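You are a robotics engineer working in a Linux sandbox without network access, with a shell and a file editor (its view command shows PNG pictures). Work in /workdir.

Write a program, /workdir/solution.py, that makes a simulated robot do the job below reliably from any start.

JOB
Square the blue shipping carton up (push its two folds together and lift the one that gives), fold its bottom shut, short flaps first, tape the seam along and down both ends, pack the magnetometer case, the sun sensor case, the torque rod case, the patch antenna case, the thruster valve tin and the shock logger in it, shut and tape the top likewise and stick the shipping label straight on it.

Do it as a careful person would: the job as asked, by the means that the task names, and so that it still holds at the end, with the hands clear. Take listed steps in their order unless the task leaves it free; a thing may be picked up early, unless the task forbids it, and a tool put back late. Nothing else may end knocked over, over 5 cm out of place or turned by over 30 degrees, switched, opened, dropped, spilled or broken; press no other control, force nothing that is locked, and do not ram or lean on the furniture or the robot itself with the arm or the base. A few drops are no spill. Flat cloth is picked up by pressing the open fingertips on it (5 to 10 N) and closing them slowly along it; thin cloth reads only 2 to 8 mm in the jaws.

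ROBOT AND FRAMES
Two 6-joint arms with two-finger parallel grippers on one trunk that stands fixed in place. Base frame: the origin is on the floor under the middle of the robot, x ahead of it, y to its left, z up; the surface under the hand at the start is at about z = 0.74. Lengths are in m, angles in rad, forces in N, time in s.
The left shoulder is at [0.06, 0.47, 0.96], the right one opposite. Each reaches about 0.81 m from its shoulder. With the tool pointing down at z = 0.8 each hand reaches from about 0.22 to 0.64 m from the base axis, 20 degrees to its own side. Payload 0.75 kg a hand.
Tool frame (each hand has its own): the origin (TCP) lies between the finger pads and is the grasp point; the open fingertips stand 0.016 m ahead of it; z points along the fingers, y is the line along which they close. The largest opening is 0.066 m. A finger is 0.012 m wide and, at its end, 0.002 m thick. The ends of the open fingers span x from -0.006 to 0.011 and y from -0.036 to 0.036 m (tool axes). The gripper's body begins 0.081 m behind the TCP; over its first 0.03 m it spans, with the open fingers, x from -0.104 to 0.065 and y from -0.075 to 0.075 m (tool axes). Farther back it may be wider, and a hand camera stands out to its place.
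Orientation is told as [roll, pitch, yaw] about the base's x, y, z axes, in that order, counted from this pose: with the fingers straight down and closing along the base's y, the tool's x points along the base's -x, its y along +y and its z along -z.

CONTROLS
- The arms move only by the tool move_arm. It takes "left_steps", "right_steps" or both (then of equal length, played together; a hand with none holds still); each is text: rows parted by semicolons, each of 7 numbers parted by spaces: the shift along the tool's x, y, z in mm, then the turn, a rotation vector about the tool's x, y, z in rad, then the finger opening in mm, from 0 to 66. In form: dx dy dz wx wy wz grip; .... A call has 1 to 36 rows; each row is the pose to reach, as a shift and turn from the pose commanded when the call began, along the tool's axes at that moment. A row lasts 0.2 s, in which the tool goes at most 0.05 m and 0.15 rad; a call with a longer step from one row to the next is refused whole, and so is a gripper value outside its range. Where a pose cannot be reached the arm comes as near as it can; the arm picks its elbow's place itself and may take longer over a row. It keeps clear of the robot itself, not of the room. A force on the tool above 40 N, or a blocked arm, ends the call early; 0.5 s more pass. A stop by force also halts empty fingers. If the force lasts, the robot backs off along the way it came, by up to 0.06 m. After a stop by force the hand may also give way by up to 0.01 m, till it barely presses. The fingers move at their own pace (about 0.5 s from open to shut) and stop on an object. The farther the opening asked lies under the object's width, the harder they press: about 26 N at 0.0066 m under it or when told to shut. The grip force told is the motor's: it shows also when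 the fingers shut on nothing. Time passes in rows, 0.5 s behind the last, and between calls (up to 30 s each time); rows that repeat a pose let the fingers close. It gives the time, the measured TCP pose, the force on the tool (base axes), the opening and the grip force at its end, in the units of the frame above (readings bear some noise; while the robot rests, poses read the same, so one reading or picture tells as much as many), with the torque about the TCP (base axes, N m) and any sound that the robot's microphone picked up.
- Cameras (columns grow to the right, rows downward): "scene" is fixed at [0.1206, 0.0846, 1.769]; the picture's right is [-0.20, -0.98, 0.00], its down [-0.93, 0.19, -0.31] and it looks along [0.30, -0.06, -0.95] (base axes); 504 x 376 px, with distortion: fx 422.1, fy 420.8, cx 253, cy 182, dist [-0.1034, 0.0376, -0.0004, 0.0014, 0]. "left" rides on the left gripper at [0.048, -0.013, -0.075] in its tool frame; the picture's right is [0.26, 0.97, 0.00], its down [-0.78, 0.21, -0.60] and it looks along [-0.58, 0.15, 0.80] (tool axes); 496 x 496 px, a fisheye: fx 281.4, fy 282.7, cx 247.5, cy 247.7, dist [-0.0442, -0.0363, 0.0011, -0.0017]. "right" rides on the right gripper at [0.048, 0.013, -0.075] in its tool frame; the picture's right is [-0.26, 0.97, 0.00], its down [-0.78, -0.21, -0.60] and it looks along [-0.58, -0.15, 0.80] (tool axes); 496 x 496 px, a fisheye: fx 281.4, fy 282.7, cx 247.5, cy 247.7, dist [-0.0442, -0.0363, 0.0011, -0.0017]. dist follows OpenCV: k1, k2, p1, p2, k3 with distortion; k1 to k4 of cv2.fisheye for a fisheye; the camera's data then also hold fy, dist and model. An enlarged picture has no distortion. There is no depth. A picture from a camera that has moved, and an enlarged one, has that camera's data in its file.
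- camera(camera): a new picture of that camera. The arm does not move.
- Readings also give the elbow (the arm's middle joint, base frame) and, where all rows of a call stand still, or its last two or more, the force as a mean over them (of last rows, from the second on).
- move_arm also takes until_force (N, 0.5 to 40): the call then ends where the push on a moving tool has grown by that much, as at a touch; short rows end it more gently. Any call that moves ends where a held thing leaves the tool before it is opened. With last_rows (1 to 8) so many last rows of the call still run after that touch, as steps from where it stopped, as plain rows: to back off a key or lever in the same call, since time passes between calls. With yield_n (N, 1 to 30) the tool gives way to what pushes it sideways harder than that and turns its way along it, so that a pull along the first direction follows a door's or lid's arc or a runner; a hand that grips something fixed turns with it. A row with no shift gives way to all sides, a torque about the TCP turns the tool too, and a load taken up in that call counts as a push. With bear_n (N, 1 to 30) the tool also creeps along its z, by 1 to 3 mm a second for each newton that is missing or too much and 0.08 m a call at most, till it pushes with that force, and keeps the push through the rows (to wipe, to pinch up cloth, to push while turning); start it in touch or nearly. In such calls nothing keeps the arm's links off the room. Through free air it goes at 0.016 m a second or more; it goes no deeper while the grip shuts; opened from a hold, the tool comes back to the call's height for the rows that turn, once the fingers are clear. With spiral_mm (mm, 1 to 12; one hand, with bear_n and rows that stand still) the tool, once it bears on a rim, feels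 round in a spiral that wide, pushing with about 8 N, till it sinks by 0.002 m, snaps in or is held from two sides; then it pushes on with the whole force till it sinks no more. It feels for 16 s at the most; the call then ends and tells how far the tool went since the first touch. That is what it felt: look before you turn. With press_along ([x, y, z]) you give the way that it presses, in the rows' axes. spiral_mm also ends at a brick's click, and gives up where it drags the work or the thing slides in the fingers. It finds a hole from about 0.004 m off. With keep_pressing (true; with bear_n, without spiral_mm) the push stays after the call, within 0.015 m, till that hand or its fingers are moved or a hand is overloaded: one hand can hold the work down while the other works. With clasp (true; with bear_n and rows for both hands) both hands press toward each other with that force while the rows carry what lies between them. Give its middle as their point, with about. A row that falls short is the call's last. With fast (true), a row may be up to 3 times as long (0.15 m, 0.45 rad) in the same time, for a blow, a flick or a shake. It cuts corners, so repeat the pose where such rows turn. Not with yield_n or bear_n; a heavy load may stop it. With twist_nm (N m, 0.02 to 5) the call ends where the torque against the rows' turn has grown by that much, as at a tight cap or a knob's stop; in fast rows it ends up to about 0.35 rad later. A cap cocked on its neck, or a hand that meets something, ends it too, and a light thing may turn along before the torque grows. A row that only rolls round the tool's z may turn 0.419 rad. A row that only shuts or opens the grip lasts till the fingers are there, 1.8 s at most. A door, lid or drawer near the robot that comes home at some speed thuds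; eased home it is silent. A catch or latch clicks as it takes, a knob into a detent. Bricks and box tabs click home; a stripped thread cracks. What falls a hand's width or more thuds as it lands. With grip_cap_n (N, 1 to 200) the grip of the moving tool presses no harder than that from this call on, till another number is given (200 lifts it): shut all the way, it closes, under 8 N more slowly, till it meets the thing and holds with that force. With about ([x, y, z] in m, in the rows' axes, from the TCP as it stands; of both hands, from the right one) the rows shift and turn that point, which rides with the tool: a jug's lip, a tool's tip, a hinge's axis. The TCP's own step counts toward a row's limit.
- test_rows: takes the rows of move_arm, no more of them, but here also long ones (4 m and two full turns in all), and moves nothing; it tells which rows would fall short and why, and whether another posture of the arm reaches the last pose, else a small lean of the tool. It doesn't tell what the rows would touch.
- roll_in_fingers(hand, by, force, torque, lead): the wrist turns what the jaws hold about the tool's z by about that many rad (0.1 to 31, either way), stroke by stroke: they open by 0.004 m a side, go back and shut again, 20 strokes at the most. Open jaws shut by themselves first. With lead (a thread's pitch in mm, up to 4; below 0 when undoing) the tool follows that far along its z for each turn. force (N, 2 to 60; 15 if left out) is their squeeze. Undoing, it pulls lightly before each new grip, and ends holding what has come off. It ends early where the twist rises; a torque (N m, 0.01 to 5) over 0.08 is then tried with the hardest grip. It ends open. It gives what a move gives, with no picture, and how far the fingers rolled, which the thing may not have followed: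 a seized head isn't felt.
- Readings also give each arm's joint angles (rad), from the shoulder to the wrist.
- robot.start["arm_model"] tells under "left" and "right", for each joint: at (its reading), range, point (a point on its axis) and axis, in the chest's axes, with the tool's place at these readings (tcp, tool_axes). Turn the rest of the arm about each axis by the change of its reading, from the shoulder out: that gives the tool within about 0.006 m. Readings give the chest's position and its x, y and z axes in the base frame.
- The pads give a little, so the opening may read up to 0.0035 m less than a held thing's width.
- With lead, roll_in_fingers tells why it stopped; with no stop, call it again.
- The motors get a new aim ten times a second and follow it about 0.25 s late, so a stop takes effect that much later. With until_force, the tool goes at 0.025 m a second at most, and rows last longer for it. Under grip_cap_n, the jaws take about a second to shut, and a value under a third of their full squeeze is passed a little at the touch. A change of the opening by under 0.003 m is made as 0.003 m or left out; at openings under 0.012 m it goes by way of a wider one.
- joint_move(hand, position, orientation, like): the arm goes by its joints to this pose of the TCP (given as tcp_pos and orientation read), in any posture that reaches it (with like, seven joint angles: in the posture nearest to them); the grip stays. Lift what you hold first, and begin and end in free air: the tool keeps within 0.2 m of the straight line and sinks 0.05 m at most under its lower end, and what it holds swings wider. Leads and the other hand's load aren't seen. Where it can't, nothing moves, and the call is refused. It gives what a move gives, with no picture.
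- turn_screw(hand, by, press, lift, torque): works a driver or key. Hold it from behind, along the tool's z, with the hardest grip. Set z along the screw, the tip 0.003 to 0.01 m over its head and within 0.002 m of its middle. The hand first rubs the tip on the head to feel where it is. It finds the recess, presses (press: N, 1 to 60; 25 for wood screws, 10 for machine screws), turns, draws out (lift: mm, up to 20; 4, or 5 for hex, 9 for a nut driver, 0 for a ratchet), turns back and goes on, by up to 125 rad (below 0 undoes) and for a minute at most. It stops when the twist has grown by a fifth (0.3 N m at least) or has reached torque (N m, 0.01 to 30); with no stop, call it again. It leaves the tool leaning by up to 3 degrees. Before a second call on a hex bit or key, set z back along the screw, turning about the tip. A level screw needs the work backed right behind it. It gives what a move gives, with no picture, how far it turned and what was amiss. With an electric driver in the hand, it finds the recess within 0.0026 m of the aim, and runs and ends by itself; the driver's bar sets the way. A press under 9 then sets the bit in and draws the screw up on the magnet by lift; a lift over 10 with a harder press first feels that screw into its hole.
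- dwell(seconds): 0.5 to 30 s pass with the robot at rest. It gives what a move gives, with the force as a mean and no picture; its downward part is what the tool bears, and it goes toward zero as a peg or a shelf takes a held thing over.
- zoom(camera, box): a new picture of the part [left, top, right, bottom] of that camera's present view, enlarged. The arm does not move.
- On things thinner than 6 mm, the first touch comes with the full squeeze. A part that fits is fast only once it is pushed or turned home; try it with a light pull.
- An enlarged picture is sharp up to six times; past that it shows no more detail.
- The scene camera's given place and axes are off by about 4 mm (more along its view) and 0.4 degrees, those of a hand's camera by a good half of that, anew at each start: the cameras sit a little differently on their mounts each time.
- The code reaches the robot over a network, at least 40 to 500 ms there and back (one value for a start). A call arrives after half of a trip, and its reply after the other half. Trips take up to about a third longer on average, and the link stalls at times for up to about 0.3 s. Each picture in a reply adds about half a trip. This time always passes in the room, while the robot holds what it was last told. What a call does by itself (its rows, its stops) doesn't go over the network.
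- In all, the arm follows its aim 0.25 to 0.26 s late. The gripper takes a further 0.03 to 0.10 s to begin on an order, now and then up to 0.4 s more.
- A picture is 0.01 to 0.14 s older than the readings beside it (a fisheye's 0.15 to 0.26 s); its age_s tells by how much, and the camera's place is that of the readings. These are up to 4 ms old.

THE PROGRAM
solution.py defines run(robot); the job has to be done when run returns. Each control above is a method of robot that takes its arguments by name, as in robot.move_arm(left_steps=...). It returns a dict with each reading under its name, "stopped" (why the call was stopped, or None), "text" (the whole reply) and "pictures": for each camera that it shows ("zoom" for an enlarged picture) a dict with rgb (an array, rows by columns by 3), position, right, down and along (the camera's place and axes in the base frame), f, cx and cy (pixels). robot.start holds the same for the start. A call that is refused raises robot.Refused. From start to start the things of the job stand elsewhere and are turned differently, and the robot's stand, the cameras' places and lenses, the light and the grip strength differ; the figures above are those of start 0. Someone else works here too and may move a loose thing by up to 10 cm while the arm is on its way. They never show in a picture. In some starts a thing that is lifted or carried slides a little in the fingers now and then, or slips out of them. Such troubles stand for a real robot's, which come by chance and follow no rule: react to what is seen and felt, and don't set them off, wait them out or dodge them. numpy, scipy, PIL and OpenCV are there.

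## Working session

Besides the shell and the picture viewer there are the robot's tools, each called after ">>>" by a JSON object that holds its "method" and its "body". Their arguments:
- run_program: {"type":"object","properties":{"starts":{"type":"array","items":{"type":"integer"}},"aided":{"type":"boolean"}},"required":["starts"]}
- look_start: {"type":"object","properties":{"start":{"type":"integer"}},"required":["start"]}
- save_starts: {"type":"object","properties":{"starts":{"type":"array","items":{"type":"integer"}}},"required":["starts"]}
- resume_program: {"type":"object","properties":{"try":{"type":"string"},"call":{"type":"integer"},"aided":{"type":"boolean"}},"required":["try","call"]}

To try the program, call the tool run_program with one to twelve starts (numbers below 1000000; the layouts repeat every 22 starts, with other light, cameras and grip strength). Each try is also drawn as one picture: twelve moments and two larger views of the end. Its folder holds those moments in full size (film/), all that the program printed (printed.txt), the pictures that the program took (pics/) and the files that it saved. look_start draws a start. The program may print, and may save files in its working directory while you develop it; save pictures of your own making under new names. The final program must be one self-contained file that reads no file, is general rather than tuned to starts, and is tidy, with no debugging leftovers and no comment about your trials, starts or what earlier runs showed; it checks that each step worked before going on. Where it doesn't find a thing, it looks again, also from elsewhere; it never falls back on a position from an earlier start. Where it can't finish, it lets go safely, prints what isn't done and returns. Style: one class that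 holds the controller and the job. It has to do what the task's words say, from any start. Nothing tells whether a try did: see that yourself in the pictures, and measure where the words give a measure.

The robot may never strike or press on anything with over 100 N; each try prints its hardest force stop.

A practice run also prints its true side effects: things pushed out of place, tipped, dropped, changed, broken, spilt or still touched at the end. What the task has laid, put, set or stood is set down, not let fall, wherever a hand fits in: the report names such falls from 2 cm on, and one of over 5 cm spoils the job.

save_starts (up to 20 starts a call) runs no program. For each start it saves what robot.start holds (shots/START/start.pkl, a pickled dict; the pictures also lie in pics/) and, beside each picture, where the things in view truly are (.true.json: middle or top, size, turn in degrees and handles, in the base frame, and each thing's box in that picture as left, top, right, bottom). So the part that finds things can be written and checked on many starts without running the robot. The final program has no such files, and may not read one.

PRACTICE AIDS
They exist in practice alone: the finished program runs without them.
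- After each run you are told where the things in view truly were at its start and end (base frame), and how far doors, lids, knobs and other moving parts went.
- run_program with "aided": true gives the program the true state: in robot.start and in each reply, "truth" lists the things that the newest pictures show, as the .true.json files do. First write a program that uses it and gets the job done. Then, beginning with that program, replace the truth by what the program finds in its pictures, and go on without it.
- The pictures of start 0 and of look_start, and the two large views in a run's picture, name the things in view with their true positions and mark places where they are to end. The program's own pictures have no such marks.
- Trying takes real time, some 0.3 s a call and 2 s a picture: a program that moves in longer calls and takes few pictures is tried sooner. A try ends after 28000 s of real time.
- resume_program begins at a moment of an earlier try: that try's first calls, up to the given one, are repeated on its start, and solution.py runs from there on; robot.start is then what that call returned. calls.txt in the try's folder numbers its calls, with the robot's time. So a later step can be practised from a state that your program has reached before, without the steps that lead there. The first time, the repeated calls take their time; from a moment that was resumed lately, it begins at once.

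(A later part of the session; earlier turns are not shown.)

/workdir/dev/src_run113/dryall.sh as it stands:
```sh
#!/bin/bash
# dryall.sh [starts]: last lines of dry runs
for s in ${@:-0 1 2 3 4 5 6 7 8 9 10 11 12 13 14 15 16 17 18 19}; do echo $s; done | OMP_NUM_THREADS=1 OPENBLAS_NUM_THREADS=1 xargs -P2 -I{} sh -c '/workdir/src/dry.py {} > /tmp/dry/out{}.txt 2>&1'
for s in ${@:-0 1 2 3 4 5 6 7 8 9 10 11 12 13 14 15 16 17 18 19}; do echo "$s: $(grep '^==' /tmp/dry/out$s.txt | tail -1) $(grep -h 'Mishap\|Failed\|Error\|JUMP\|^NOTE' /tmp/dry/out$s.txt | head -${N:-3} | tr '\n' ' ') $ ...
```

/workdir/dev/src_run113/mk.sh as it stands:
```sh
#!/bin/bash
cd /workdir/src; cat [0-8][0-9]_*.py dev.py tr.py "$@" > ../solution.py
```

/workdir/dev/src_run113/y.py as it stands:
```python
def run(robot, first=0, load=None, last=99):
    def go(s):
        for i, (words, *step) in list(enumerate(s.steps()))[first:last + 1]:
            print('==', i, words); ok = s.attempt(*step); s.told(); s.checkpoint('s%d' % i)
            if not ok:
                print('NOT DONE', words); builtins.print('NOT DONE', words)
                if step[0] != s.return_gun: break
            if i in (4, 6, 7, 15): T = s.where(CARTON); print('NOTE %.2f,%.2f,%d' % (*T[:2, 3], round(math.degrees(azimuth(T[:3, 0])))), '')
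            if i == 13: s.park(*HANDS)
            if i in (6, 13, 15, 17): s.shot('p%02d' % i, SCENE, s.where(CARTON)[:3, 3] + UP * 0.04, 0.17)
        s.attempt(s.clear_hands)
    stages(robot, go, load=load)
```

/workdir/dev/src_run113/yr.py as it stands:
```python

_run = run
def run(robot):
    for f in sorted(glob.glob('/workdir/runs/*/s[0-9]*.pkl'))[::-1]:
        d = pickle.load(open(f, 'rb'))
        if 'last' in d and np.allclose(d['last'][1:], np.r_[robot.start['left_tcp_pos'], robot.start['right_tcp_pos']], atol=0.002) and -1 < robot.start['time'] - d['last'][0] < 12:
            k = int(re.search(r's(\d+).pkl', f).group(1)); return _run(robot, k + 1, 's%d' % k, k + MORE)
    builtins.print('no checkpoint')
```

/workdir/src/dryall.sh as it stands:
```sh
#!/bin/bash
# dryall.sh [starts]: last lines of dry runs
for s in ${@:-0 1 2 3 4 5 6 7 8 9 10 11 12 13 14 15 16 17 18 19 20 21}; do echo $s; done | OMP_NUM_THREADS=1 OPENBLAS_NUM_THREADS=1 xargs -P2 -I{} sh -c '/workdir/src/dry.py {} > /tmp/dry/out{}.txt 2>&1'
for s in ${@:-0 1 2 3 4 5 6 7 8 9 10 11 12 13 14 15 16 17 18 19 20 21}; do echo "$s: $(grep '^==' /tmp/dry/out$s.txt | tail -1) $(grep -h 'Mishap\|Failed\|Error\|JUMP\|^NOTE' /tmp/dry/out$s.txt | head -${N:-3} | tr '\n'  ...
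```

```bash
cd /workdir/src; echo "MORE = 1" > /tmp/m.py; ./mk.sh y.py; cp ../solution.py /tmp/sol_copy.py; SOL=/tmp/sol_copy.py N=2 timeout 500 ./dryall.sh 20 | tail -3; cat /tmp/dryall.txt | cut -c1-250; ./mk.sh y.py yr.py /tmp/m.py; ls ../runs | tail -30
```

```text
20: == 17 see that the label is straight NOTE slide_flat [ 0.31  -0.064] NOTE to [ 0.36 -0.07]  dry end 20 1292.
0: == 17 see that the label is straight NOTE 0.35,0.00,90  NOTE 0.35,-0.16,135  NOTE 0.35,0.00,90  NOTE 0.35,-0.10,145   dry end 0 1236.3
1: == 17 see that the label is straight NOTE 0.35,0.00,90  NOTE 0.35,-0.16,135  NOTE 0.35,0.04,90  NOTE 0.35,-0.10,145   dry end 1 1271.4
2: == 17 see that the label is straight NOTE 0.35,0.00,90  NOTE 0.32,-0.10,145  NOTE 0.35,0.00,90  NOTE 0.35,-0.10,145   dry end 2 1197.2
3: == 17 see that the label is straight NOTE 0.39,0.00,90  NOTE 0.39,-0.16,135  NOTE 0.39,0.04,105  NOTE 0.39,-0.13,135   dry end 3 1260.6
4: == 17 see that the label is straight NOTE 0.35,0.00,90  NOTE 0.32,-0.10,145  NOTE 0.38,0.04,90  NOTE 0.35,-0.10,145   dry end 4 1229.8
5: == 17 see that the label is straight NOTE 0.35,0.00,90  NOTE 0.35,-0.16,135  NOTE 0.35,0.04,90  NOTE 0.35,-0.10,145   dry end 5 1195.8
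6: == 17 see that the label is straight NOTE 0.35,0.00,90  NOTE 0.35,-0.16,135  NOTE 0.35,0.00,90  NOTE 0.35,-0.10,145   dry end 6 1206.3
7: == 17 see that the label is straight NOTE 0.35,0.00,90  NOTE 0.32,-0.10,145  NOTE 0.42,0.04,90  NOTE 0.35,-0.10,145   dry end 7 1274.8
8: == 17 see that the label is straight NOTE 0.35,0.00,90  NOTE 0.35,-0.16,135  NOTE 0.35,0.00,90  NOTE 0.35,-0.10,145   dry end 8 1270.5
9: == 17 see that the label is straight NOTE 0.35,-0.04,90  NOTE 0.35,-0.16,135  NOTE 0.38,0.04,90  NOTE 0.35,-0.10,145   dry end 9 1271.0
10: == 17 see that the label is straight NOTE 0.35,0.00,90  NOTE 0.35,-0.16,135  NOTE 0.35,0.00,90  NOTE 0.35,-0.10,145   dry end 10 1306.
11: == 17 see that the label is straight NOTE 0.35,0.00,90  NOTE 0.32,-0.10,145  NOTE 0.42,0.04,90  NOTE 0.35,-0.10,145   dry end 11 1239.
12: == 17 see that the label is straight NOTE 0.35,0.00,90  NOTE 0.32,-0.10,145  NOTE 0.35,0.04,90  NOTE 0.35,-0.10,145   dry end 12 1233.
13: == 17 see that the label is straight NOTE 0.35,0.00,90  NOTE 0.35,-0.16,135  NOTE 0.35,0.00,90  NOTE 0.35,-0.10,145   dry end 13 1312.
14: == 17 see that the label is straight NOTE 0.35,0.00,90  NOTE 0.35,-0.07,145  NOTE 0.35,0.00,90  NOTE 0.35,-0.07,145   dry end 14 1250.
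15: == 17 see that the label is straight NOTE 0.35,0.00,90  NOTE 0.32,-0.10,145  NOTE 0.35,0.00,90  NOTE 0.35,-0.10,145   dry end 15 1205.
16: == 17 see that the label is straight NOTE 0.35,0.00,90  NOTE 0.35,-0.16,135  NOTE 0.35,0.04,90  NOTE 0.35,-0.10,145   dry end 16 1294.
17: == 17 see that the label is straight NOTE 0.35,0.00,90  NOTE 0.35,-0.16,135  NOTE 0.35,0.04,90  NOTE 0.35,-0.10,145   dry end 17 1253.
18: == 17 see that the label is straight NOTE 0.35,0.00,90  NOTE 0.35,-0.16,135  NOTE 0.35,0.00,90  NOTE 0.35,-0.10,145   dry end 18 1251.
19: == 17 see that the label is straight NOTE 0.35,0.00,90  NOTE 0.32,-0.10,145  NOTE 0.35,0.00,90  NOTE 0.35,-0.10,145   dry end 19 1204.
20: == 17 see that the label is straight NOTE slide_flat [ 0.31  -0.064] NOTE to [ 0.36 -0.07] NOTE 0.35,0.00,90  NOTE 0.35,-0.16,135  NOTE 0.38,0.00,90  NOTE 0.35,-0.10,145   dry end 20 1279.
21: == 17 see that the label is straight NOTE 0.35,0.00,90  NOTE 0.35,-0.16,135  NOTE 0.42,0.04,90  NOTE 0.35,-0.10,145   dry end 21 1339.
111_start78
112_start79
112_start80
112_start81
112_start82
112_start83
112_start84
112_start85
112_start88
112_start89
112_start90
112_start92
112_start97
113_start100
113_start101
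113_start102
113_start103
113_start104
113_start105
113_start106
113_start107
113_start110
113_start118
113_start20
113_start21
114_start21
116_start110
117_start100
118_start20
119_start20
```

>>> {"method": "resume_program", "body": {"try": "113_start20", "call": 65}}

```text
start 20: the program ran to its end; ended at 263 s after 61 calls; force stops 0; side effects: none; picture: runs/120_start20/film.png
truly, at the start (base frame, m): blue shipping carton middle [0.289, 0.018, 0.742], turned -76.0 degrees; magnetometer case middle [0.463, 0.297, 0.754], turned -53.0 degrees; blue shipping carton inside top [0.245, 0.007, 0.828], turned -76.0 degrees; sun sensor case middle [0.333, 0.276, 0.753], turned -154.0 degrees; torque rod case middle [0.591, 0.309, 0.754], turned 17.0 degrees; patch antenna case middle [0.527, 0.196, 0.751], turned -44.0 degrees; thruster valve tin middle [0.522, 0.037, 0.756], turned -171.0 degrees; shock logger middle [0.4, 0.415, 0.75], turned -13.0 degrees; shipping label middle [0.677, -0.356, 0.815], turned -88.0 degrees; blue shipping carton back wall middle [0.33, -0.147, 0.752], turned to 178.0 degrees (shut 90.0, open 0.0); blue shipping carton left wall middle [0.28, 0.052, 0.749], turned to 2.0 degrees (shut 90.0, open 0.0); blue shipping carton left top flap middle [0.367, 0.074, 0.749], turned to 0.0 degrees (shut 90.0, open 0.0); blue shipping carton front bottom flap middle [0.198, -0.005, 0.742], turned to 0.0 degrees (shut 90.0, open 0.0); blue shipping carton left bottom flap middle [0.193, 0.031, 0.749], turned to 0.0 degrees (shut 90.0, open 0.0); blue shipping carton back bottom flap middle [0.239, -0.169, 0.752], turned to 0.0 degrees (shut 90.0, open 0.0); blue shipping carton front top flap middle [0.38,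 0.041, 0.742], turned to 0.0 degrees (shut 90.0, open 0.0)
truly, at the end (base frame, m): blue shipping carton middle [0.353, -0.063, 0.742], turned -91.0 degrees; magnetometer case middle [0.463, 0.297, 0.754], turned -53.0 degrees; sun sensor case middle [0.333, 0.276, 0.753], turned -154.0 degrees; torque rod case middle [0.591, 0.309, 0.754], turned 17.0 degrees; patch antenna case middle [0.527, 0.196, 0.751], turned -44.0 degrees; thruster valve tin middle [0.544, 0.402, 0.756], turned -180.0 degrees; shock logger middle [0.4, 0.415, 0.75], turned -13.0 degrees; shipping label middle [0.677, -0.356, 0.815], turned -88.0 degrees
truly, parts that move: blue shipping carton back wall turns from 90 (shut) to 0 (open) degrees: 178 at the start, 45 to 178 on the way, 88.9 at the end; blue shipping carton left wall turns from 90 (shut) to 0 (open) degrees: 2 at the start, 2 to 91.1 on the way, 91.1 at the end; blue shipping carton left top flap turns from 90 (shut) to 0 (open) degrees: 0 at the start, 0 to 0 on the way, -0 at the end; blue shipping carton front bottom flap turns from 90 (shut) to 0 (open) degrees: 0 at the start, 0 to 0.1 on the way, 0.1 at the end; blue shipping carton left bottom flap turns from 90 (shut) to 0 (open) degrees: 0 at the start, 0 to 0 on the way, 0 at the end; blue shipping carton back bottom flap turns from 90 (shut) to 0 (open) degrees: 0 at the start, 0 to 0 on the way, 0 at the end; blue shipping carton front top flap turns from 90 (shut) to 0 (open) degrees: 0 at the start, 0 to 0.1 on the way, 0.1 at the end; blue shipping carton back top flap turns from 90 (shut) to 0 (open) degrees: 0 at the start, 0 to 0 on the way, 0 at the end
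```

>>> {"method": "resume_program", "body": {"try": "113_start21", "call": 84}}

```text
start 21: the program ran to its end; ended at 258 s after 43 calls; force stops 0; side effects: none; picture: runs/121_start21/film.png
truly, at the start (base frame, m): blue shipping carton middle [0.449, -0.066, 0.742], turned -106.0 degrees; magnetometer case middle [0.417, 0.339, 0.754], turned -151.0 degrees; blue shipping carton inside top [0.406, -0.053, 0.828], turned -106.0 degrees; sun sensor case middle [0.548, 0.326, 0.753], turned 133.0 degrees; torque rod case middle [0.59, 0.104, 0.754], turned -58.0 degrees; patch antenna case middle [0.491, 0.129, 0.751], turned 123.0 degrees; thruster valve tin middle [0.309, 0.13, 0.756], turned 179.0 degrees; shock logger middle [0.399, 0.216, 0.75], turned 135.0 degrees; shipping label middle [0.776, -0.412, 0.815], turned -110.0 degrees; blue shipping carton back bottom flap middle [0.311, -0.202, 0.752], turned to 0.0 degrees (shut 90.0, open 0.0); blue shipping carton front bottom flap middle [0.359, -0.039, 0.742], turned to 0.0 degrees (shut 90.0, open 0.0); blue shipping carton back wall middle [0.401, -0.229, 0.752], turned to 178.0 degrees (shut 90.0, open 0.0); blue shipping carton left bottom flap middle [0.373, -0.007, 0.749], turned to 0.0 degrees (shut 90.0, open 0.0); blue shipping carton left wall middle [0.459, -0.032, 0.749], turned to 2.0 degrees (shut 90.0, open 0.0); blue shipping carton back top flap middle [0.491, -0.255, 0.752], turned to 0.0 degrees (shut 90.0, open 0.0); blue shipping carton front top flap middle [0.539, -0.092, 0.742], turned to 0.0 degrees (shut 90.0, open 0.0)
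truly, at the end (base frame, m): blue shipping carton middle [0.427, -0.131, 0.742], turned -105.0 degrees; magnetometer case middle [0.417, 0.339, 0.754], turned -151.0 degrees; blue shipping carton inside top [0.383, -0.12, 0.828], turned -105.0 degrees; sun sensor case middle [0.548, 0.326, 0.753], turned 133.0 degrees; torque rod case middle [0.59, 0.104, 0.754], turned -58.0 degrees; patch antenna case middle [0.507, 0.227, 0.751], turned 61.0 degrees; thruster valve tin middle [0.306, 0.301, 0.756], turned -125.0 degrees; shock logger middle [0.399, 0.216, 0.75], turned 135.0 degrees; shipping label middle [0.776, -0.412, 0.815], turned -110.0 degrees; red tape gun middle [0.43, -0.495, 0.769], turned -9.0 degrees
truly, parts that move: blue shipping carton back bottom flap turns from 90 (shut) to 0 (open) degrees: 0 at the start, 0 to 0 on the way, 0 at the end; blue shipping carton front bottom flap turns from 90 (shut) to 0 (open) degrees: 0 at the start, 0 to 0.1 on the way, 0.1 at the end; blue shipping carton back wall turns from 90 (shut) to 0 (open) degrees: 178 at the start, 45 to 178 on the way, 88.7 at the end; blue shipping carton left bottom flap turns from 90 (shut) to 0 (open) degrees: 0 at the start, 0 to 0 on the way, 0 at the end; blue shipping carton left wall turns from 90 (shut) to 0 (open) degrees: 2 at the start, 2 to 91.3 on the way, 91.3 at the end; blue shipping carton back top flap turns from 90 (shut) to 0 (open) degrees: 0 at the start, 0 to 0 on the way, 0 at the end; blue shipping carton front top flap turns from 90 (shut) to 0 (open) degrees: 0 at the start, 0 to 0 on the way, 0 at the end; blue shipping carton left top flap turns from 90 (shut) to 0 (open) degrees: 0 at the start, 0 to 0 on the way, 0 at the end
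```

```bash
cd /workdir; cat src/dryall.sh; for r in $(ls -d runs/12[01]_start*); do echo $r; grep -v "easiest\|fit carton" $r/log.txt | cut -c1-170; done
```

```text
#!/bin/bash
# dryall.sh [starts]: last lines of dry runs
for s in ${@:-0 1 2 3 4 5 6 7 8 9 10 11 12 13 14 15 16 17 18 19 20 21}; do echo $s; done | OMP_NUM_THREADS=1 OPENBLAS_NUM_THREADS=1 xargs -P2 -I{} sh -c '/workdir/src/dry.py {} > /tmp/dry/out{}.txt 2>&1'
for s in ${@:-0 1 2 3 4 5 6 7 8 9 10 11 12 13 14 15 16 17 18 19 20 21}; do echo "$s: $(grep '^==' /tmp/dry/out$s.txt | tail -1) $(grep -h 'Mishap\|Failed\|Error\|JUMP\|^NOTE' /tmp/dry/out$s.txt | head -${N:-3} | tr '\n' ' ') $(tail -1 /tmp/dry/out$s.txt | cut -c1-16)"; done
runs/120_start20
from /workdir/runs/113_start20/s2.pkl
== go
== 3 square the carton up
NOTE slide_flat [ 0.311 -0.062]
[73] t=128 mv | l [0.285 0.037 0.762] e[-1  1 -2] F[-1  2  3] g30.4 | r [ 0.335 -0.157  0.765] e[0 1 1] F[-2 -2  4] g30.0
[74] t=130 mv | l [0.285 0.035 0.76 ] e[-1  0  0] F[-2  2  1] g30.4 | r [ 0.336 -0.157  0.761] e[1 2 1] F[-2 -1  3] g30.0
[75] t=131 mv | l [0.285 0.036 0.757] e[-2  0  0] F[-2  5  3] g30.4 | r [ 0.336 -0.156  0.76 ] e[1 2 3] F[-4 -4  7] g29.8
[76] t=132 mv | l [0.285 0.035 0.756] e[-1  0  2] F[-3  5  5] g30.4 | r [ 0.337 -0.155  0.76 ] e[2 3 6] F[-5 -8 13] g29.6
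[77] t=134 mv | l [0.286 0.034 0.754] e[ 0 -1  3] F[-2  7  8] g30.4 | r [ 0.339 -0.154  0.76 ] e[4 4 9] F[ -5 -10  18] g29.8
[78] t=135 mv | l [0.288 0.031 0.754] e[ 1 -4  6] F[-3  5  9] g30.4 | r [ 0.339 -0.154  0.76 ] e[5 5 9] F[-5 -8 19] g29.6
[79] t=136 mv | l [0.289 0.03  0.754] e[ 2 -5  9] F[-4 10 15] g30.4 | r [ 0.339 -0.154  0.76 ] e[5 5 9] F[ -4 -10  17] g29.8
[80] t=140 mv | l [0.358 0.023 0.755] e[-2 -7 10] F[-8  7 12] g30.8 | r [ 0.364 -0.164  0.761] e[ 4  6 10] F[-5 -5 14] g29.8
[81] t=143 mv | l [0.358 0.021 0.816] e[ 0 -2  1] F[ 0  0 -4] g30.4 | r [ 0.365 -0.161  0.822] e[1 2 1] F[ 1  1 -2] g30.0
NOTE to [ 0.358 -0.068]
[91] t=169 mv | l [0.356 0.147 0.747] e[ 0 -1  1] F[-3  2  2] g0.0/23 | r [ 0.363 -0.275  0.757] e[-2 -2 -1] F[-2 -1  2] g36.0
[92] t=170 mv | l [0.357 0.146 0.743] e[ 2 -2  2] F[-3  2  5] g0.0/23 | r [ 0.366 -0.274  0.751] e[ 1 -1  1] F[-3 -2  2] g36.0
[93] t=171 mv | l [0.357 0.146 0.743] e[ 2 -2  4] F[-5  6  9] g0.0/23 | r [ 0.367 -0.273  0.75 ] e[2 0 3] F[-6 -5 12] g36.0
[94] t=172 mv | l [0.358 0.146 0.743] e[ 2 -3  6] F[-5  8 13] g0.0/23 | r [ 0.367 -0.273  0.75 ] e[2 0 2] F[-6 -6 12] g35.8
[95] t=175 mv | l [0.357 0.137 0.743] e[ 1 -1  1] F[-3  2  2] g0.0/23 | r [ 0.367 -0.262  0.758] e[2 0 1] F[-4 -1  3] g36.0
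[96] t=176 mv | l [0.358 0.134 0.745] e[  4  16 -10] F[ 0 21 -2] g0.0/23 | r [ 0.366 -0.26   0.759] e[  5 -14  -4] F[ -2 -20  -3] g38.8/8
[97] t=179 mv | l [0.356 0.137 0.743] e[ 2 14 -8] F[1 9 5] g0.0/23 | r [ 0.365 -0.243  0.827] e[ 6 -8  0] F[  0 -11  -1] g37.2/4
SPAN 0.007378243021651909
[98] t=187 mv | l [0.354 0.137 0.752] e[-1  6 -5] F[-1  4  1] g0.0/24 | r [ 0.362 -0.133  0.92 ] e[6 1 9] F[-2 -6  8] g35.8
[99] t=189 mv | l [0.357 0.136 0.744] e[1 0 0] F[-2  4  1] g0.0/23 | r [ 0.363 -0.216  0.87 ] e[ 0 -2  0] F[ 1 -3  4] g36.2
[100] t=192 mv | l [0.355 0.187 0.823] e[-1  0  0] F[ 4 -2 -3] g0.0/23 | r [ 0.364 -0.266  0.951] e[0 0 1] F[-1  1 -3] g36.0
[110] t=214 mv | l [0.357 0.147 0.744] e[ 1 -2  1] F[-3  2  3] g0.0/23 | r [ 0.359 -0.257  0.801] e[-1 -1  0] F[1 1 2] g36.0
[111] t=215 mv | l [0.359 0.134 0.747] e[3 5 0] F[-6 12  7] g0.0/24 | r [ 0.361 -0.244  0.801] e[ 4 -5  0] F[ -5 -10   4] g36.8/3
[112] t=222 mv | l [0.361 0.086 0.754] e[ 6 10 -3] F[1 9 5] g0.0/24 | r [ 0.358 -0.151  0.907] e[10  5 22] F[-5 -6 18] g39.2/11
[113] t=226 mv | l [0.36  0.136 0.834] e[-1  0 -1] F[ 3 -3 -3] g0.0/24 | r [ 0.357 -0.15   0.907] e[10  5 22] F[-3 -5 19] g39.2/10
[116] t=239 mv | l [0.148 0.61  1.042] e[-2 -1 -1] F[1 2 0] g0.0/23 | r [ 0.361 -0.041  0.861] e[10  8 30] F[-4 -8 22] g36.8/4
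[117] t=243 mv | l [0.148 0.61  1.042] e[-2 -1 -1] F[1 1 0] g0.0/24 | r [ 0.352 -0.131  0.9  ] e[0 4 8] F[3 6 3] g36.0/2
[118] t=244 mv | l [0.148 0.61  1.042] e[-2 -1 -1] F[1 2 0] g0.0/23 | r [ 0.357 -0.158  0.907] e[-1  1  1] F[3 3 0] g35.6
[119] t=246 mv | l [0.148 0.61  1.042] e[-3 -1 -1] F[1 2 1] g0.0/24 | r [ 0.359 -0.208  0.988] e[1 0 1] F[ 0  0 -3] g35.6
 truth None 
checkpoint s3 call 125
 truth None 
[126] t=263 end | l [0.148 0.611 1.042] e[-2  0 -1] F[2 4 1] g15.0 | r [ 0.149 -0.608  1.042] e[-2  3 -1] F[ 1 -1  0] g35.6
runs/121_start21
from /workdir/runs/113_start21/s2.pkl
== go
== 3 square the carton up
[92] t=158 mv | l [0.454 0.068 0.747] e[ 2 -2  1] F[-4  2  2] g0.0/23 | r [ 0.367 -0.345  0.757] e[-4 -2 -1] F[-3  0  2] g36.0
[93] t=160 mv | l [0.455 0.067 0.744] e[ 2 -3  3] F[-2  2  1] g0.0/23 | r [ 0.371 -0.345  0.75 ] e[ 0 -1  1] F[-7 -2  7] g36.0
[94] t=161 mv | l [0.455 0.067 0.742] e[ 3 -4  3] F[-2  2  3] g0.0/23 | r [ 0.371 -0.345  0.75 ] e[ 1 -1  2] F[-15  -6  18] g36.0
[95] t=162 mv | l [0.455 0.067 0.742] e[ 3 -4  5] F[-7  6  5] g0.0/23 | r [ 0.371 -0.345  0.75 ] e[ 1 -1  2] F[-14  -7  19] g36.3
[96] t=165 mv | l [0.452 0.061 0.744] e[3 0 1] F[-5  4  2] g0.0/23 | r [ 0.374 -0.334  0.759] e[1 0 0] F[-4 -1  2] g36.0
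[97] t=167 mv | l [0.451 0.057 0.746] e[22 25 -6] F[ 8 15 -1] g0.0/24 | r [ 0.377 -0.332  0.761] e[  0 -12  -5] F[ -7 -19  -3] g38.4/9
[98] t=171 mv | l [0.448 0.058 0.744] e[14 20 -6] F[ 5 11  3] g0.0/23 | r [ 0.38  -0.317  0.827] e[ 3 -8 -1] F[ -4 -13   0] g37.5/5
SPAN 0.007940812345688275
[99] t=178 mv | l [0.447 0.058 0.75 ] e[ 5  8 -6] F[0 6 0] g0.0/23 | r [ 0.408 -0.21   0.92 ] e[4 0 8] F[-5 -5  6] g35.7
[100] t=180 mv | l [0.451 0.057 0.744] e[4 0 1] F[-5  6  2] g0.0/23 | r [ 0.386 -0.288  0.871] e[ 0 -1  1] F[0 0 4] g36.0
[101] t=183 mv | l [0.466 0.104 0.822] e[ 1 -2 -2] F[ 6 -4 -4] g0.0/23 | r [ 0.372 -0.335  0.951] e[0 1 0] F[ 0  0 -5] g36.0
[111] t=207 mv | l [0.451 0.065 0.744] e[ 0 -3  2] F[-4  2  2] g0.0/23 | r [ 0.373 -0.333  0.8  ] e[ 0 -1  0] F[2 0 3] g36.0
[112] t=209 mv | l [0.448 0.053 0.744] e[10  8 -2] F[-5 12  1] g0.0/23 | r [ 0.379 -0.32   0.801] e[ 3 -5 -1] F[-8 -9  4] g36.9/3
[113] t=214 mv | l [0.433 0.017 0.749] e[ 5  9 -7] F[ 2  4 -1] g0.0/23 | r [ 0.404 -0.218  0.908] e[10  2 22] F[-5 -6 19] g39.1/9
[114] t=217 mv | l [0.447 0.064 0.827] e[ 1  0 -1] F[ 5 -4 -2] g0.0/23 | r [ 0.404 -0.217  0.907] e[10  3 21] F[-4 -5 17] g38.7/8
[117] t=232 mv | l [0.149 0.609 1.04 ] e[-1 -2 -3] F[1 2 1] g0.0/23 | r [ 0.437 -0.112  0.86 ] e[10  5 29] F[-7 -9 20] g36.0
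[118] t=236 mv | l [0.149 0.608 1.04 ] e[-1 -3 -3] F[1 0 1] g0.0/23 | r [ 0.406 -0.198  0.9  ] e[2 2 8] F[8 3 4] g36.9
[119] t=237 mv | l [0.149 0.608 1.04 ] e[-1 -3 -3] F[2 1 0] g0.0/24 | r [ 0.402 -0.223  0.906] e[-1  1  1] F[4 3 0] g36.3
[120] t=239 mv | l [0.149 0.608 1.04 ] e[-1 -3 -3] F[1 1 0] g0.0/24 | r [ 0.389 -0.271  0.986] e[1 1 0] F[ 0  0 -4] g36.3
 truth None 
checkpoint s3 call 126
 truth None 
[127] t=258 end | l [0.149 0.61  1.043] e[-2 -1  0] F[1 2 1] g14.9 | r [ 0.15  -0.611  1.041] e[-1  0 -2] F[ 2 -2  1] g36.3
```

>>> {"method": "resume_program", "body": {"try": "113_start106", "call": 122}}

```text
start 106: the program ran to its end; ended at 706 s after 124 calls; force stops 0; side effects: none; picture: runs/122_start106/film.png
truly, at the start (base frame, m): blue shipping carton middle [0.393, -0.013, 0.742], turned -91.0 degrees; magnetometer case middle [0.471, 0.161, 0.754], turned -173.0 degrees; blue shipping carton inside top [0.349, -0.012, 0.828], turned -91.0 degrees; sun sensor case middle [0.506, 0.271, 0.753], turned 82.0 degrees; torque rod case middle [0.605, 0.142, 0.754], turned 38.0 degrees; patch antenna case middle [0.33, 0.392, 0.751], turned -32.0 degrees; thruster valve tin middle [0.616, 0.33, 0.756], turned -165.0 degrees; shock logger middle [0.383, 0.209, 0.75], turned -49.0 degrees; shipping label middle [0.769, -0.404, 0.815], turned -67.0 degrees; blue shipping carton front bottom flap middle [0.299, -0.011, 0.742], turned to 0.0 degrees (shut 90.0, open 0.0); blue shipping carton left bottom flap middle [0.304, 0.025, 0.749], turned to 0.0 degrees (shut 90.0, open 0.0); blue shipping carton back bottom flap middle [0.295, -0.18, 0.752], turned to 0.0 degrees (shut 90.0, open 0.0); blue shipping carton left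 wall middle [0.394, 0.022, 0.749], turned to 2.0 degrees (shut 90.0, open 0.0); blue shipping carton back wall middle [0.389, -0.182, 0.752], turned to 178.0 degrees (shut 90.0, open 0.0); blue shipping carton left top flap middle [0.484, 0.02, 0.749], turned to 0.0 degrees (shut 90.0, open 0.0); blue shipping carton front top flap middle [0.487, -0.015, 0.742], turned to 0.0 degrees (shut 90.0, open 0.0)
truly, at the end (base frame, m): blue shipping carton middle [0.301, -0.209, 0.876], turned -42.0 degrees; magnetometer case middle [0.472, 0.397, 0.754], turned 170.0 degrees; blue shipping carton inside top [0.359, -0.145, 0.921], turned -42.0 degrees; sun sensor case middle [0.506, 0.271, 0.753], turned 82.0 degrees; torque rod case middle [0.605, 0.142, 0.754], turned 38.0 degrees; patch antenna case middle [0.33, 0.392, 0.751], turned -32.0 degrees; thruster valve tin middle [0.616, 0.33, 0.756], turned -165.0 degrees; shock logger middle [0.383, 0.209, 0.75], turned -49.0 degrees; shipping label middle [0.769, -0.404, 0.815], turned -67.0 degrees
truly, parts that move: blue shipping carton front bottom flap turns from 90 (shut) to 0 (open) degrees: 0 at the start, 0 to 90.3 on the way, 90.2 at the end; blue shipping carton left bottom flap turns from 90 (shut) to 0 (open) degrees: 0 at the start, 0 to 148.8 on the way, 90.3 at the end; blue shipping carton back bottom flap turns from 90 (shut) to 0 (open) degrees: 0 at the start, 0 to 90.3 on the way, 90.3 at the end; blue shipping carton left wall turns from 90 (shut) to 0 (open) degrees: 2 at the start, 2 to 135 on the way, 92.1 at the end; blue shipping carton back wall turns from 90 (shut) to 0 (open) degrees: 178 at the start, 45 to 178 on the way, 87.9 at the end; blue shipping carton left top flap turns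 from 90 (shut) to 0 (open) degrees: 0 at the start, 0 to 0 on the way, 0 at the end; blue shipping carton front top flap turns from 90 (shut) to 0 (open) degrees: 0 at the start, 0 to 3.2 on the way, 0.9 at the end; blue shipping carton back top flap turns from 90 (shut) to 0 (open) degrees: 0 at the start, -1.7 to 1.9 on the way, 1.9 at the end
```

>>> {"method": "resume_program", "body": {"try": "113_start104", "call": 591}}

```text
start 104: the program ran to its end; ended at 1355 s after 21 calls; force stops 0; side effects: none; picture: runs/123_start104/film.png
truly, at the start (base frame, m): magnetometer case middle [0.435, 0.313, 0.754], turned -99.0 degrees; blue shipping carton inside top [0.375, -0.105, 0.828], turned -82.0 degrees; sun sensor case middle [0.38, 0.136, 0.753], turned -87.0 degrees; torque rod case middle [0.483, 0.124, 0.754], turned 68.0 degrees; patch antenna case middle [0.617, -0.072, 0.751], turned 44.0 degrees; thruster valve tin middle [0.297, 0.206, 0.756], turned -136.0 degrees; shock logger middle [0.641, 0.111, 0.75], turned 110.0 degrees; shipping label middle [0.647, -0.507, 0.815], turned -89.0 degrees; blue shipping carton back wall middle [0.441, -0.267, 0.752], turned to 178.0 degrees (shut 90.0, open 0.0); blue shipping carton back top flap middle [0.534, -0.255, 0.752], turned to 0.0 degrees (shut 90.0, open 0.0); blue shipping carton back bottom flap middle [0.348, -0.28, 0.752], turned to 0.0 degrees (shut 90.0, open 0.0); blue shipping carton front top flap middle [0.512, -0.087, 0.742], turned to 0.0 degrees (shut 90.0, open 0.0); blue shipping carton left wall middle [0.414, -0.064, 0.749], turned to 2.0 degrees (shut 90.0, open 0.0); blue shipping carton front bottom flap middle [0.326, -0.111, 0.742], turned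 to 0.0 degrees (shut 90.0, open 0.0); blue shipping carton left top flap middle [0.503, -0.052, 0.749], turned to 0.0 degrees (shut 90.0, open 0.0); blue shipping carton left bottom flap middle [0.325, -0.076, 0.749], turned to 0.0 degrees (shut 90.0, open 0.0)
truly, at the end (base frame, m): blue shipping carton middle [0.44, 0.038, 0.792], turned -89.0 degrees; magnetometer case middle [0.393, -0.038, 0.761], turned -95.0 degrees; blue shipping carton inside top [0.353, 0.036, 0.748], turned -89.0 degrees; sun sensor case middle [0.395, 0.041, 0.758], turned 91.0 degrees; torque rod case middle [0.326, -0.024, 0.761], turned 95.0 degrees; patch antenna case middle [0.398, 0.114, 0.758], turned 92.0 degrees; thruster valve tin middle [0.316, 0.05, 0.759], turned 14.0 degrees; shock logger middle [0.325, 0.119, 0.757], turned -87.0 degrees; shipping label middle [0.647, -0.507, 0.815], turned -89.0 degrees; red tape gun middle [0.416, -0.592, 0.769], turned 8.0 degrees
truly, parts that move: blue shipping carton back wall turns from 90 (shut) to 0 (open) degrees: 178 at the start, 45 to 178 on the way, 88.2 at the end; blue shipping carton back top flap turns from 90 (shut) to 0 (open) degrees: 0 at the start, -1.3 to 1.7 on the way, 1.3 at the end; blue shipping carton back bottom flap turns from 90 (shut) to 0 (open) degrees: 0 at the start, 0 to 90.3 on the way, 90 at the end; blue shipping carton front top flap turns from 90 (shut) to 0 (open) degrees: 0 at the start, -1.3 to 3.6 on the way, -1.3 at the end; blue shipping carton left wall turns from 90 (shut) to 0 (open) degrees: 2 at the start, 2 to 135 on the way, 91.8 at the end; blue shipping carton front bottom flap turns from 90 (shut) to 0 (open) degrees: 0 at the start, -0.2 to 90.3 on the way, 90 at the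 end; blue shipping carton left top flap turns from 90 (shut) to 0 (open) degrees: 0 at the start, 0 to 0 on the way, 0 at the end; blue shipping carton left bottom flap turns from 90 (shut) to 0 (open) degrees: 0 at the start, 0 to 149.8 on the way, 89.8 at the end
```

```bash
cd /workdir; for r in $(ls -d runs/12[23]_start*); do echo $r; grep -v "easiest" $r/log.txt | cut -c1-170 | tail -28; done
```

```text
runs/122_start106
[212] t=583 mv | l [ 0.358 -0.072  0.929] e[ 1 -6 27] F[-1  4 16] g39.4 | r [0.145 0.047 1.099] e[ 0  1 -1] F[ 2 -9 -8] g21.8/32
[213] t=591 mv | l [ 0.358 -0.072  0.929] e[ 1 -6 27] F[-2  2 18] g39.4 | r [0.104 0.083 0.978] e[-1  1 -3] F[  4 -11  -3] g21.8/32
  [215] fit tape right 0.65 [0.131 0.045 0.986] -43.6  [-0.1  0.2 -0.4  0.8  2.3  1.2]
[216] t=595 mv | l [ 0.358 -0.072  0.929] e[ 1 -6 27] F[-2  2 17] g39.4 | r [0.111 0.079 0.977] e[ 0  0 -5] F[-4 12 -6] g21.8/32
[217] t=598 mv | l [ 0.358 -0.072  0.929] e[ 1 -6 27] F[-1  2 16] g39.4 | r [0.119 0.073 0.979] e[-3  3 -3] F[-6 12 -6] g21.8/32
      <218 rip>
[218] t=599 mv | l [ 0.358 -0.072  0.929] e[ 1 -6 27] F[ 0  0 17] g39.4 | r [0.118 0.071 0.979] e[-5  3 -3] F[-6 15 -5] g21.8/32
[219] t=600 mv | l [ 0.359 -0.072  0.929] e[ 2 -6 27] F[ 0  0 16] g39.8 | r [0.119 0.069 0.98 ] e[-7  3 -2] F[-8 15 -5] g21.8/32
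[220] t=602 mv | l [ 0.36  -0.072  0.929] e[ 3 -5 27] F[-2  2 15] g39.8 | r [0.119 0.067 0.98 ] e[-9  3 -2] F[-8 16 -6] g21.8/32
      <221 rip, rip>
[221] t=605 mv | l [ 0.361 -0.072  0.929] e[ 4 -5 27] F[-1  0 15] g39.9 | r [0.12  0.065 0.938] e[-11   4   0] F[-6  5  0] g21.8/33
[223] t=615 mv | l [ 0.361 -0.072  0.929] e[ 4 -6 27] F[-2  4 17] g39.9 | r [0.149 0.047 1.024] e[-1  2  0] F[-1  2 -6] g21.9/33
      <224 snap>
[224] t=618 mv | l [ 0.361 -0.072  0.929] e[ 4 -6 27] F[-1  3 17] g39.9 | r [0.165 0.031 1.16 ] e[-1  1 -1] F[ 1  0 -8] g21.8/32
[225] t=620 mv | l [ 0.389 -0.043  0.99 ] e[ 1 -1  1] F[ 0  0 -3] g39.9 | r [0.166 0.031 1.161] e[-1  1  0] F[-1  1 -6] g21.8/32
[228] t=638 mv | l [0.15  0.609 1.042] e[-1 -2 -1] F[2 2 0] g39.9 | r [ 0.528 -0.292  1.15 ] e[1 0 1] F[-7 -1 -9] g21.8/32
  [229] fit carton scene 0.92 [ 0.351 -0.139  0.876] 137.9 [92. 89. 89. 90. 90.] 
 truth None 
checkpoint s5 call 234
[235] t=666 mv | l [0.149 0.609 1.043] e[-2 -2  0] F[1 1 1] g39.9 | r [ 0.53  -0.287  1.149] e[ 2  0 -1] F[9 0 0] g21.8/32
[237] t=682 mv | l [0.148 0.609 1.042] e[-3 -2 -1] F[0 1 0] g39.9 | r [ 0.509 -0.44   0.949] e[1 0 2] F[-9 -1 -6] g21.8/33
  [239] fit tape right 0.71 [ 0.535 -0.414  0.904] 18.7  [-0.1  0.1 -0.4  0.8  2.3  1.2]
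[240] t=690 mv | l [0.148 0.609 1.043] e[-3 -2  0] F[0 0 0] g39.9 | r [ 0.48  -0.453  0.902] e[ 3 -1  1] F[ 8  0 -4] g21.8/33
[242] t=698 mv | l [0.148 0.609 1.043] e[-3 -2  0] F[2 0 0] g39.9 | r [ 0.431 -0.469  0.759] e[0 0 4] F[-5  1 15] g21.9/11
[244] t=701 mv | l [0.148 0.609 1.043] e[-3 -2  0] F[ 0  0 -1] g39.9 | r [ 0.432 -0.471  0.844] e[ 0 -1 -1] F[ 0  1 -4] g39.9
  [246] fit tape scene 0.65 [ 0.482 -0.43   0.769] 20.3  
 truth None 
[246] t=705 end | l [0.148 0.609 1.043] e[-3 -2  0] F[0 0 0] g39.9 | r [ 0.151 -0.61   1.044] e[1 1 0] F[ 3 -3  2] g39.9
runs/123_start104
from /workdir/runs/113_start104/s12.pkl
== go
== 13 pack the shock logger
  [592] fit shock scene 1.00 [0.641 0.109 0.75 ] 109.3  
   why ['T', 0.036, 0] left 
   why ['T', 0.036, 0] left 
   why ['T', 0.036, 0] left 
   why ['T', 0.036, -12] left 
   why ['T', 0.036, -12] left 
   why ['T', 0.036, -12] left 
  [595] fit shock left 0.95 [0.641 0.113 0.75 ] 109.2  [-0.8  0.1  0.4  2.  -1.2 -3.4]
[596] t=1317 mv | l [0.638 0.121 0.766] e[1 1 2] F[-8  2  3] g54.2 | r [ 0.148 -0.609  1.043] e[-2  2  0] F[ 0  0 -1] g66.0
[597] t=1319 mv | l [0.642 0.113 0.756] e[2 1 3] F[-7  3  3] g54.2 | r [ 0.148 -0.609  1.043] e[-2  2  0] F[1 0 0] g66.0
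[599] t=1324 mv | l [0.63  0.133 0.803] e[-1  1 -3] F[ 7 -3 -4] g35.5/33 | r [ 0.148 -0.609  1.043] e[-2  2  0] F[1 0 0] g66.0
  [600] fit carton scene 0.76 [0.358 0.039 0.792] 90.1 [89.  3.  2.  0.  0.] 
[602] t=1336 mv | l [0.329 0.121 0.812] e[0 0 1] F[ 2 -1  2] g35.5/33 | r [ 0.148 -0.609  1.043] e[-2  2  0] F[0 0 0] g66.0
[603] t=1337 mv | l [0.329 0.121 0.797] e[0 0 0] F[1 0 2] g35.5/33 | r [ 0.148 -0.609  1.043] e[-2  2  0] F[-1  0  0] g66.0
[604] t=1338 mv | l [0.328 0.12  0.782] e[-1 -1 -1] F[-1  0  1] g35.5/34 | r [ 0.148 -0.609  1.043] e[-2  2  0] F[ 0 -1  0] g66.0
[605] t=1340 mv | l [0.329 0.119 0.774] e[-1 -2  3] F[-6  8  6] g35.5/33 | r [ 0.148 -0.609  1.043] e[-2  2  0] F[0 1 0] g66.0
[607] t=1342 mv | l [0.328 0.12  0.811] e[-1 -2  0] F[ 0  0 -3] g48.5 | r [ 0.148 -0.609  1.043] e[-2  2  0] F[0 0 1] g66.0
  LIKE 609 carton left 0.00
[610] t=1349 mv | l [0.324 0.098 0.98 ] e[ 0  1 -1] F[ 7 -7  2] g48.5 | r [ 0.148 -0.609  1.043] e[-2  2  0] F[0 0 0] g66.0
 truth None 
checkpoint s13 call 610
 truth None 
[612] t=1354 end | l [0.149 0.613 1.041] e[-1  2 -2] F[2 2 2] g48.5 | r [ 0.148 -0.609  1.043] e[-2  2  0] F[1 0 0] g66.0
```

```bash
cd /workdir/src; echo "MORE = 2" > /tmp/m.py; ./mk.sh y.py yr.py /tmp/m.py; cat 75_label.py
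```

```text
    # ------------------------------------------------------------ labelling

    def at_label(self, L, along, up, pitch, skew):
        """The right hand, with one finger over the other, at the near end of a label."""
        tip = vec(along - LABEL_SIZE[0] / 2, 0, up)
        return L @ pointing(tip, vec(1, 0, 0), 90 - pitch, x=(0, 1, 0)) @ pitched(skew)

    def peeling(self, choice):
        """The right hand's poses: three on the way to the label's end, one at it, and three on the way up."""
        return [self.at_label(self.where(LABEL), along, up, *choice) for along, up in
                ((-0.06, 0.06), (-0.035, 0.01), (-0.01, 0), (0.012, -0.003), (0, 0.02), (-0.03, 0.07), (-0.1, 0.14))]

    def label_spot(self):
        """The label's place: along the middle of the near flap."""
        return self.where(CARTON) @ pose((0, 0.04, TOP))

    def laying(self, height, back=0.0, pitch=25):
        """The right hand, so high over the carton, with the label's far end in its place."""
        along = LABEL_SIZE[0] - math.sqrt(0.01 - height ** 2) - back
        return self.at_label(self.label_spot() @ self.amends, along, height, pitch, self.skew)

    def lowering(self):
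        """The right hand's poses while the label comes down on the carton, its far end first."""
        poses = [self.laying(height) for height in (0.06, 0.05, 0.04, 0.03, 0.02, 0.012)]
        return [shifted(poses[0], UP * 0.03), *poses]

    def take_label(self):
        """Pinch the end of the label that stands out from its feeder, and peel it off."""
        chosen, self.amends = [], pose()

        def can_lay(skew):
            self.skew = skew
            return rehearse(RIGHT, self.lowering())[0] > 0.2

        def plan():
            skews = filter(can_lay, (0, 15, -15, 22, -30))
            choices = [(pitch, skew) for skew in skews for pitch in (35, 42, 28, 50, 22)]
            chosen[:] = self.easiest("take the label", choices, lambda choice: {RIGHT: self.peeling(choice)},
                                     LABEL, "feeder", opening=0.024, most=0.5)
            return {RIGHT: (chosen[1][RIGHT], OPEN)}

        self.approach(LABEL, plan)
        path = self.peeling(chosen[0])
        self.move({RIGHT: [path[1], (path[2], 0.024)]}, 0.06)
        self.move({RIGHT: path[3]}, 0.03, rest=1)
        self.set_grip({RIGHT: 0})
        self.move({RIGHT: path[4:6]}, 0.03)
        self.move({RIGHT: path[6]}, 0.05)
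        self.hold(RIGHT, LABEL, inverse(self.where(LABEL)) @ path[3])
        self.skew, self.peeled = chosen[0][1], (self.posture(RIGHT), path)

    def check_feeder(self):
        """See that the label has come off with the hand, which has to be out of the way by now."""
        L = self.taken_from[LABEL]
        if self.looks_like(LABEL, apply(L, circle(np.zeros(3), 0.025)), margin=0.15).mean() > 0.5:
            self.expect(LABEL, L, 0.005, 0.05)
            self.let_go(RIGHT, OPEN)
            raise Failed("the label is still on its feeder")

    def line_up(self):
        """Turn and shift the hand till the label, which may have slid in the fingers, is seen over its place."""
        self.holds[LABEL] = self.at_label(pose(), 0.012, 0, -DROOP, self.skew)
        for _ in range(3):
            if not self.see_held(LABEL, RIGHT, SCENE, vec(0.008, 0.002, 0.005, 0.15, 0.1, 0.02)):
                return
            L = inverse(self.label_spot()) @ self.at(RIGHT) @ inverse(self.holds[LABEL])
            turn, before = azimuth(L[:3, 1]) - SQUARE, self.amends
            print('LINE', math.degrees(turn), L[:3, 3], L[2, :3])
            if abs(turn) < rad(2) and abs(L[1, 3]) < 0.004:
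                return
            self.amends = shifted(turned(before, -UP * turn, L[:3, 3]), (0, -L[1, 3], 0))
            if not rehearse(RIGHT, self.lowering(), start=self.posture(RIGHT))[0]:
                self.amends = blend(before, self.amends, 0.3)
            self.move({RIGHT: self.lowering()[0]}, 0.03, rest=1)

    def return_label(self):
        """Lay the held label back on its feeder, the way it came."""
        q, path = self.peeled
        self.travel(RIGHT, q)
        self.move({RIGHT: path[5:2:-1]}, 0.03)
        self.let_go(RIGHT, 0.024)
        self.move({RIGHT: path[2::-1]}, 0.05)

    def stick_label(self):
        """Lay the label's far end on the near flap, press it on with the left hand, let go and press on the rest."""
        L = self.label_spot()

        def finger(along, up, turn, tilt):
            return L @ pointing(vec(along, 0, up), heading(SQUARE + rad(turn)), tilt, x=(1, 0, 0))

        def paths(choice):
            return {RIGHT: self.lowering(), LEFT: [finger(0.038, 0.06, *choice), finger(-0.038, 0, *choice)]}

        def press(*alongs):
            for along in alongs:
                over, near, on = [finger(along, up, *choice) for up in (0.025, 0.008, 0)]
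                self.move({LEFT: [over, near]}, 0.06)
                self.move({LEFT: self.pressing(LEFT, on, -UP * 8)}, 0.03, rest=2)
                self.move({LEFT: over}, 0.06)

        choices = itertools.product((30, 50, 70), (40, 50))
        choice, q = self.easiest("lay the label", choices, paths, CARTON, laden=False, most=0.5)
        self.travel(RIGHT, q[RIGHT])
        self.check_feeder()
        self.line_up()
        self.move({RIGHT: self.lowering()[1:]}, 0.03)
        self.travel(LEFT, q[LEFT], 0)
        press(0.038, 0.005)
        self.let_go(RIGHT, 0.012)
        self.move({RIGHT: [self.laying(0.012, 0.03), self.laying(0.04, 0.045, 35)]}, 0.04)
        press(-0.038)
        self.move({LEFT: finger(0, 0.08, *choice)})
        self.park(*HANDS)
        self.expect(LABEL, L, 0.01, 0.1)

    def label(self):
        self.see_carton()
        if not self.holding[RIGHT]:
            self.take_label()
        self.stick_label()

    def check_label(self):
        self.see_carton()
        if not self.see(LABEL, SCENE, 0.015):
            raise Failed("the label isn't seen on the carton")
        if apart(self.where(LABEL), self.where(CARTON))[1] > rad(8):
            raise Failed("the label is crooked")
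```

>>> {"method": "resume_program", "body": {"try": "113_start110", "call": 538}}

```text
start 110: the program ran to its end; ended at 1427 s after 36 calls; force stops 1, the hardest at 44 N; side effects: none; picture: runs/124_start110/film.png
truly, at the start (base frame, m): blue shipping carton middle [0.391, -0.018, 0.742], turned -96.0 degrees; magnetometer case middle [0.532, 0.235, 0.754], turned -41.0 degrees; blue shipping carton inside top [0.346, -0.013, 0.828], turned -96.0 degrees; sun sensor case middle [0.585, 0.082, 0.753], turned 87.0 degrees; torque rod case middle [0.401, 0.359, 0.754], turned -23.0 degrees; patch antenna case middle [0.442, 0.158, 0.751], turned 100.0 degrees; thruster valve tin middle [0.303, 0.316, 0.756], turned 8.0 degrees; shock logger middle [0.333, 0.212, 0.75], turned 44.0 degrees; shipping label middle [0.658, -0.362, 0.815], turned -92.0 degrees; blue shipping carton back wall middle [0.374, -0.187, 0.752], turned to 178.0 degrees (shut 90.0, open 0.0); blue shipping carton back bottom flap middle [0.28, -0.177, 0.752], turned to 0.0 degrees (shut 90.0, open 0.0); blue shipping carton front bottom flap middle [0.297, -0.008, 0.742], turned to 0.0 degrees (shut 90.0, open 0.0); blue shipping carton left wall middle [0.394, 0.017, 0.749], turned to 2.0 degrees (shut 90.0, open 0.0); blue shipping carton left bottom flap middle [0.305, 0.026, 0.749], turned to 0.0 degrees (shut 90.0, open 0.0); blue shipping carton back top flap middle [0.467, -0.196, 0.752], turned to 0.0 degrees (shut 90.0, open 0.0); blue shipping carton front top flap middle [0.484, -0.027, 0.742], turned to 0.0 degrees (shut 90.0, open 0.0)
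truly, at the end (base frame, m): blue shipping carton middle [0.391, -0.031, 0.792], turned -32.0 degrees; magnetometer case middle [0.427, -0.115, 0.761], turned 143.0 degrees; blue shipping carton inside top [0.345, -0.104, 0.748], turned -32.0 degrees; torque rod case middle [0.381, -0.165, 0.761], turned 150.0 degrees; patch antenna case middle [0.299, -0.03, 0.758], turned 153.0 degrees; thruster valve tin middle [0.313, -0.127, 0.761], turned 62.0 degrees; shock logger middle [0.261, -0.089, 0.757], turned -31.0 degrees; shipping label middle [0.323, -0.137, 0.846], turned 58.0 degrees
truly, parts that move: blue shipping carton back wall turns from 90 (shut) to 0 (open) degrees: 178 at the start, 45 to 178 on the way, 88.8 at the end; blue shipping carton back bottom flap turns from 90 (shut) to 0 (open) degrees: 0 at the start, -0.2 to 90.3 on the way, 90 at the end; blue shipping carton front bottom flap turns from 90 (shut) to 0 (open) degrees: 0 at the start, 0 to 90.3 on the way, 90 at the end; blue shipping carton left wall turns from 90 (shut) to 0 (open) degrees: 2 at the start, 2 to 135 on the way, 91.2 at the end; blue shipping carton left bottom flap turns from 90 (shut) to 0 (open) degrees: 0 at the start, 0 to 151.2 on the way, 89.8 at the end; blue shipping carton back top flap turns from 90 (shut) to 0 (open) degrees: 0 at the start, -1.2 to 90.3 on the way, 90 at the end; blue shipping carton front top flap turns from 90 (shut) to 0 (open) degrees: 0 at the start, -1 to 90.3 on the way, 90.2 at the end; blue shipping carton left top flap turns from 90 (shut) to 0 (open) degrees: 0 at the start, 0 to 143.6 on the way, 89.9 at the end
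```

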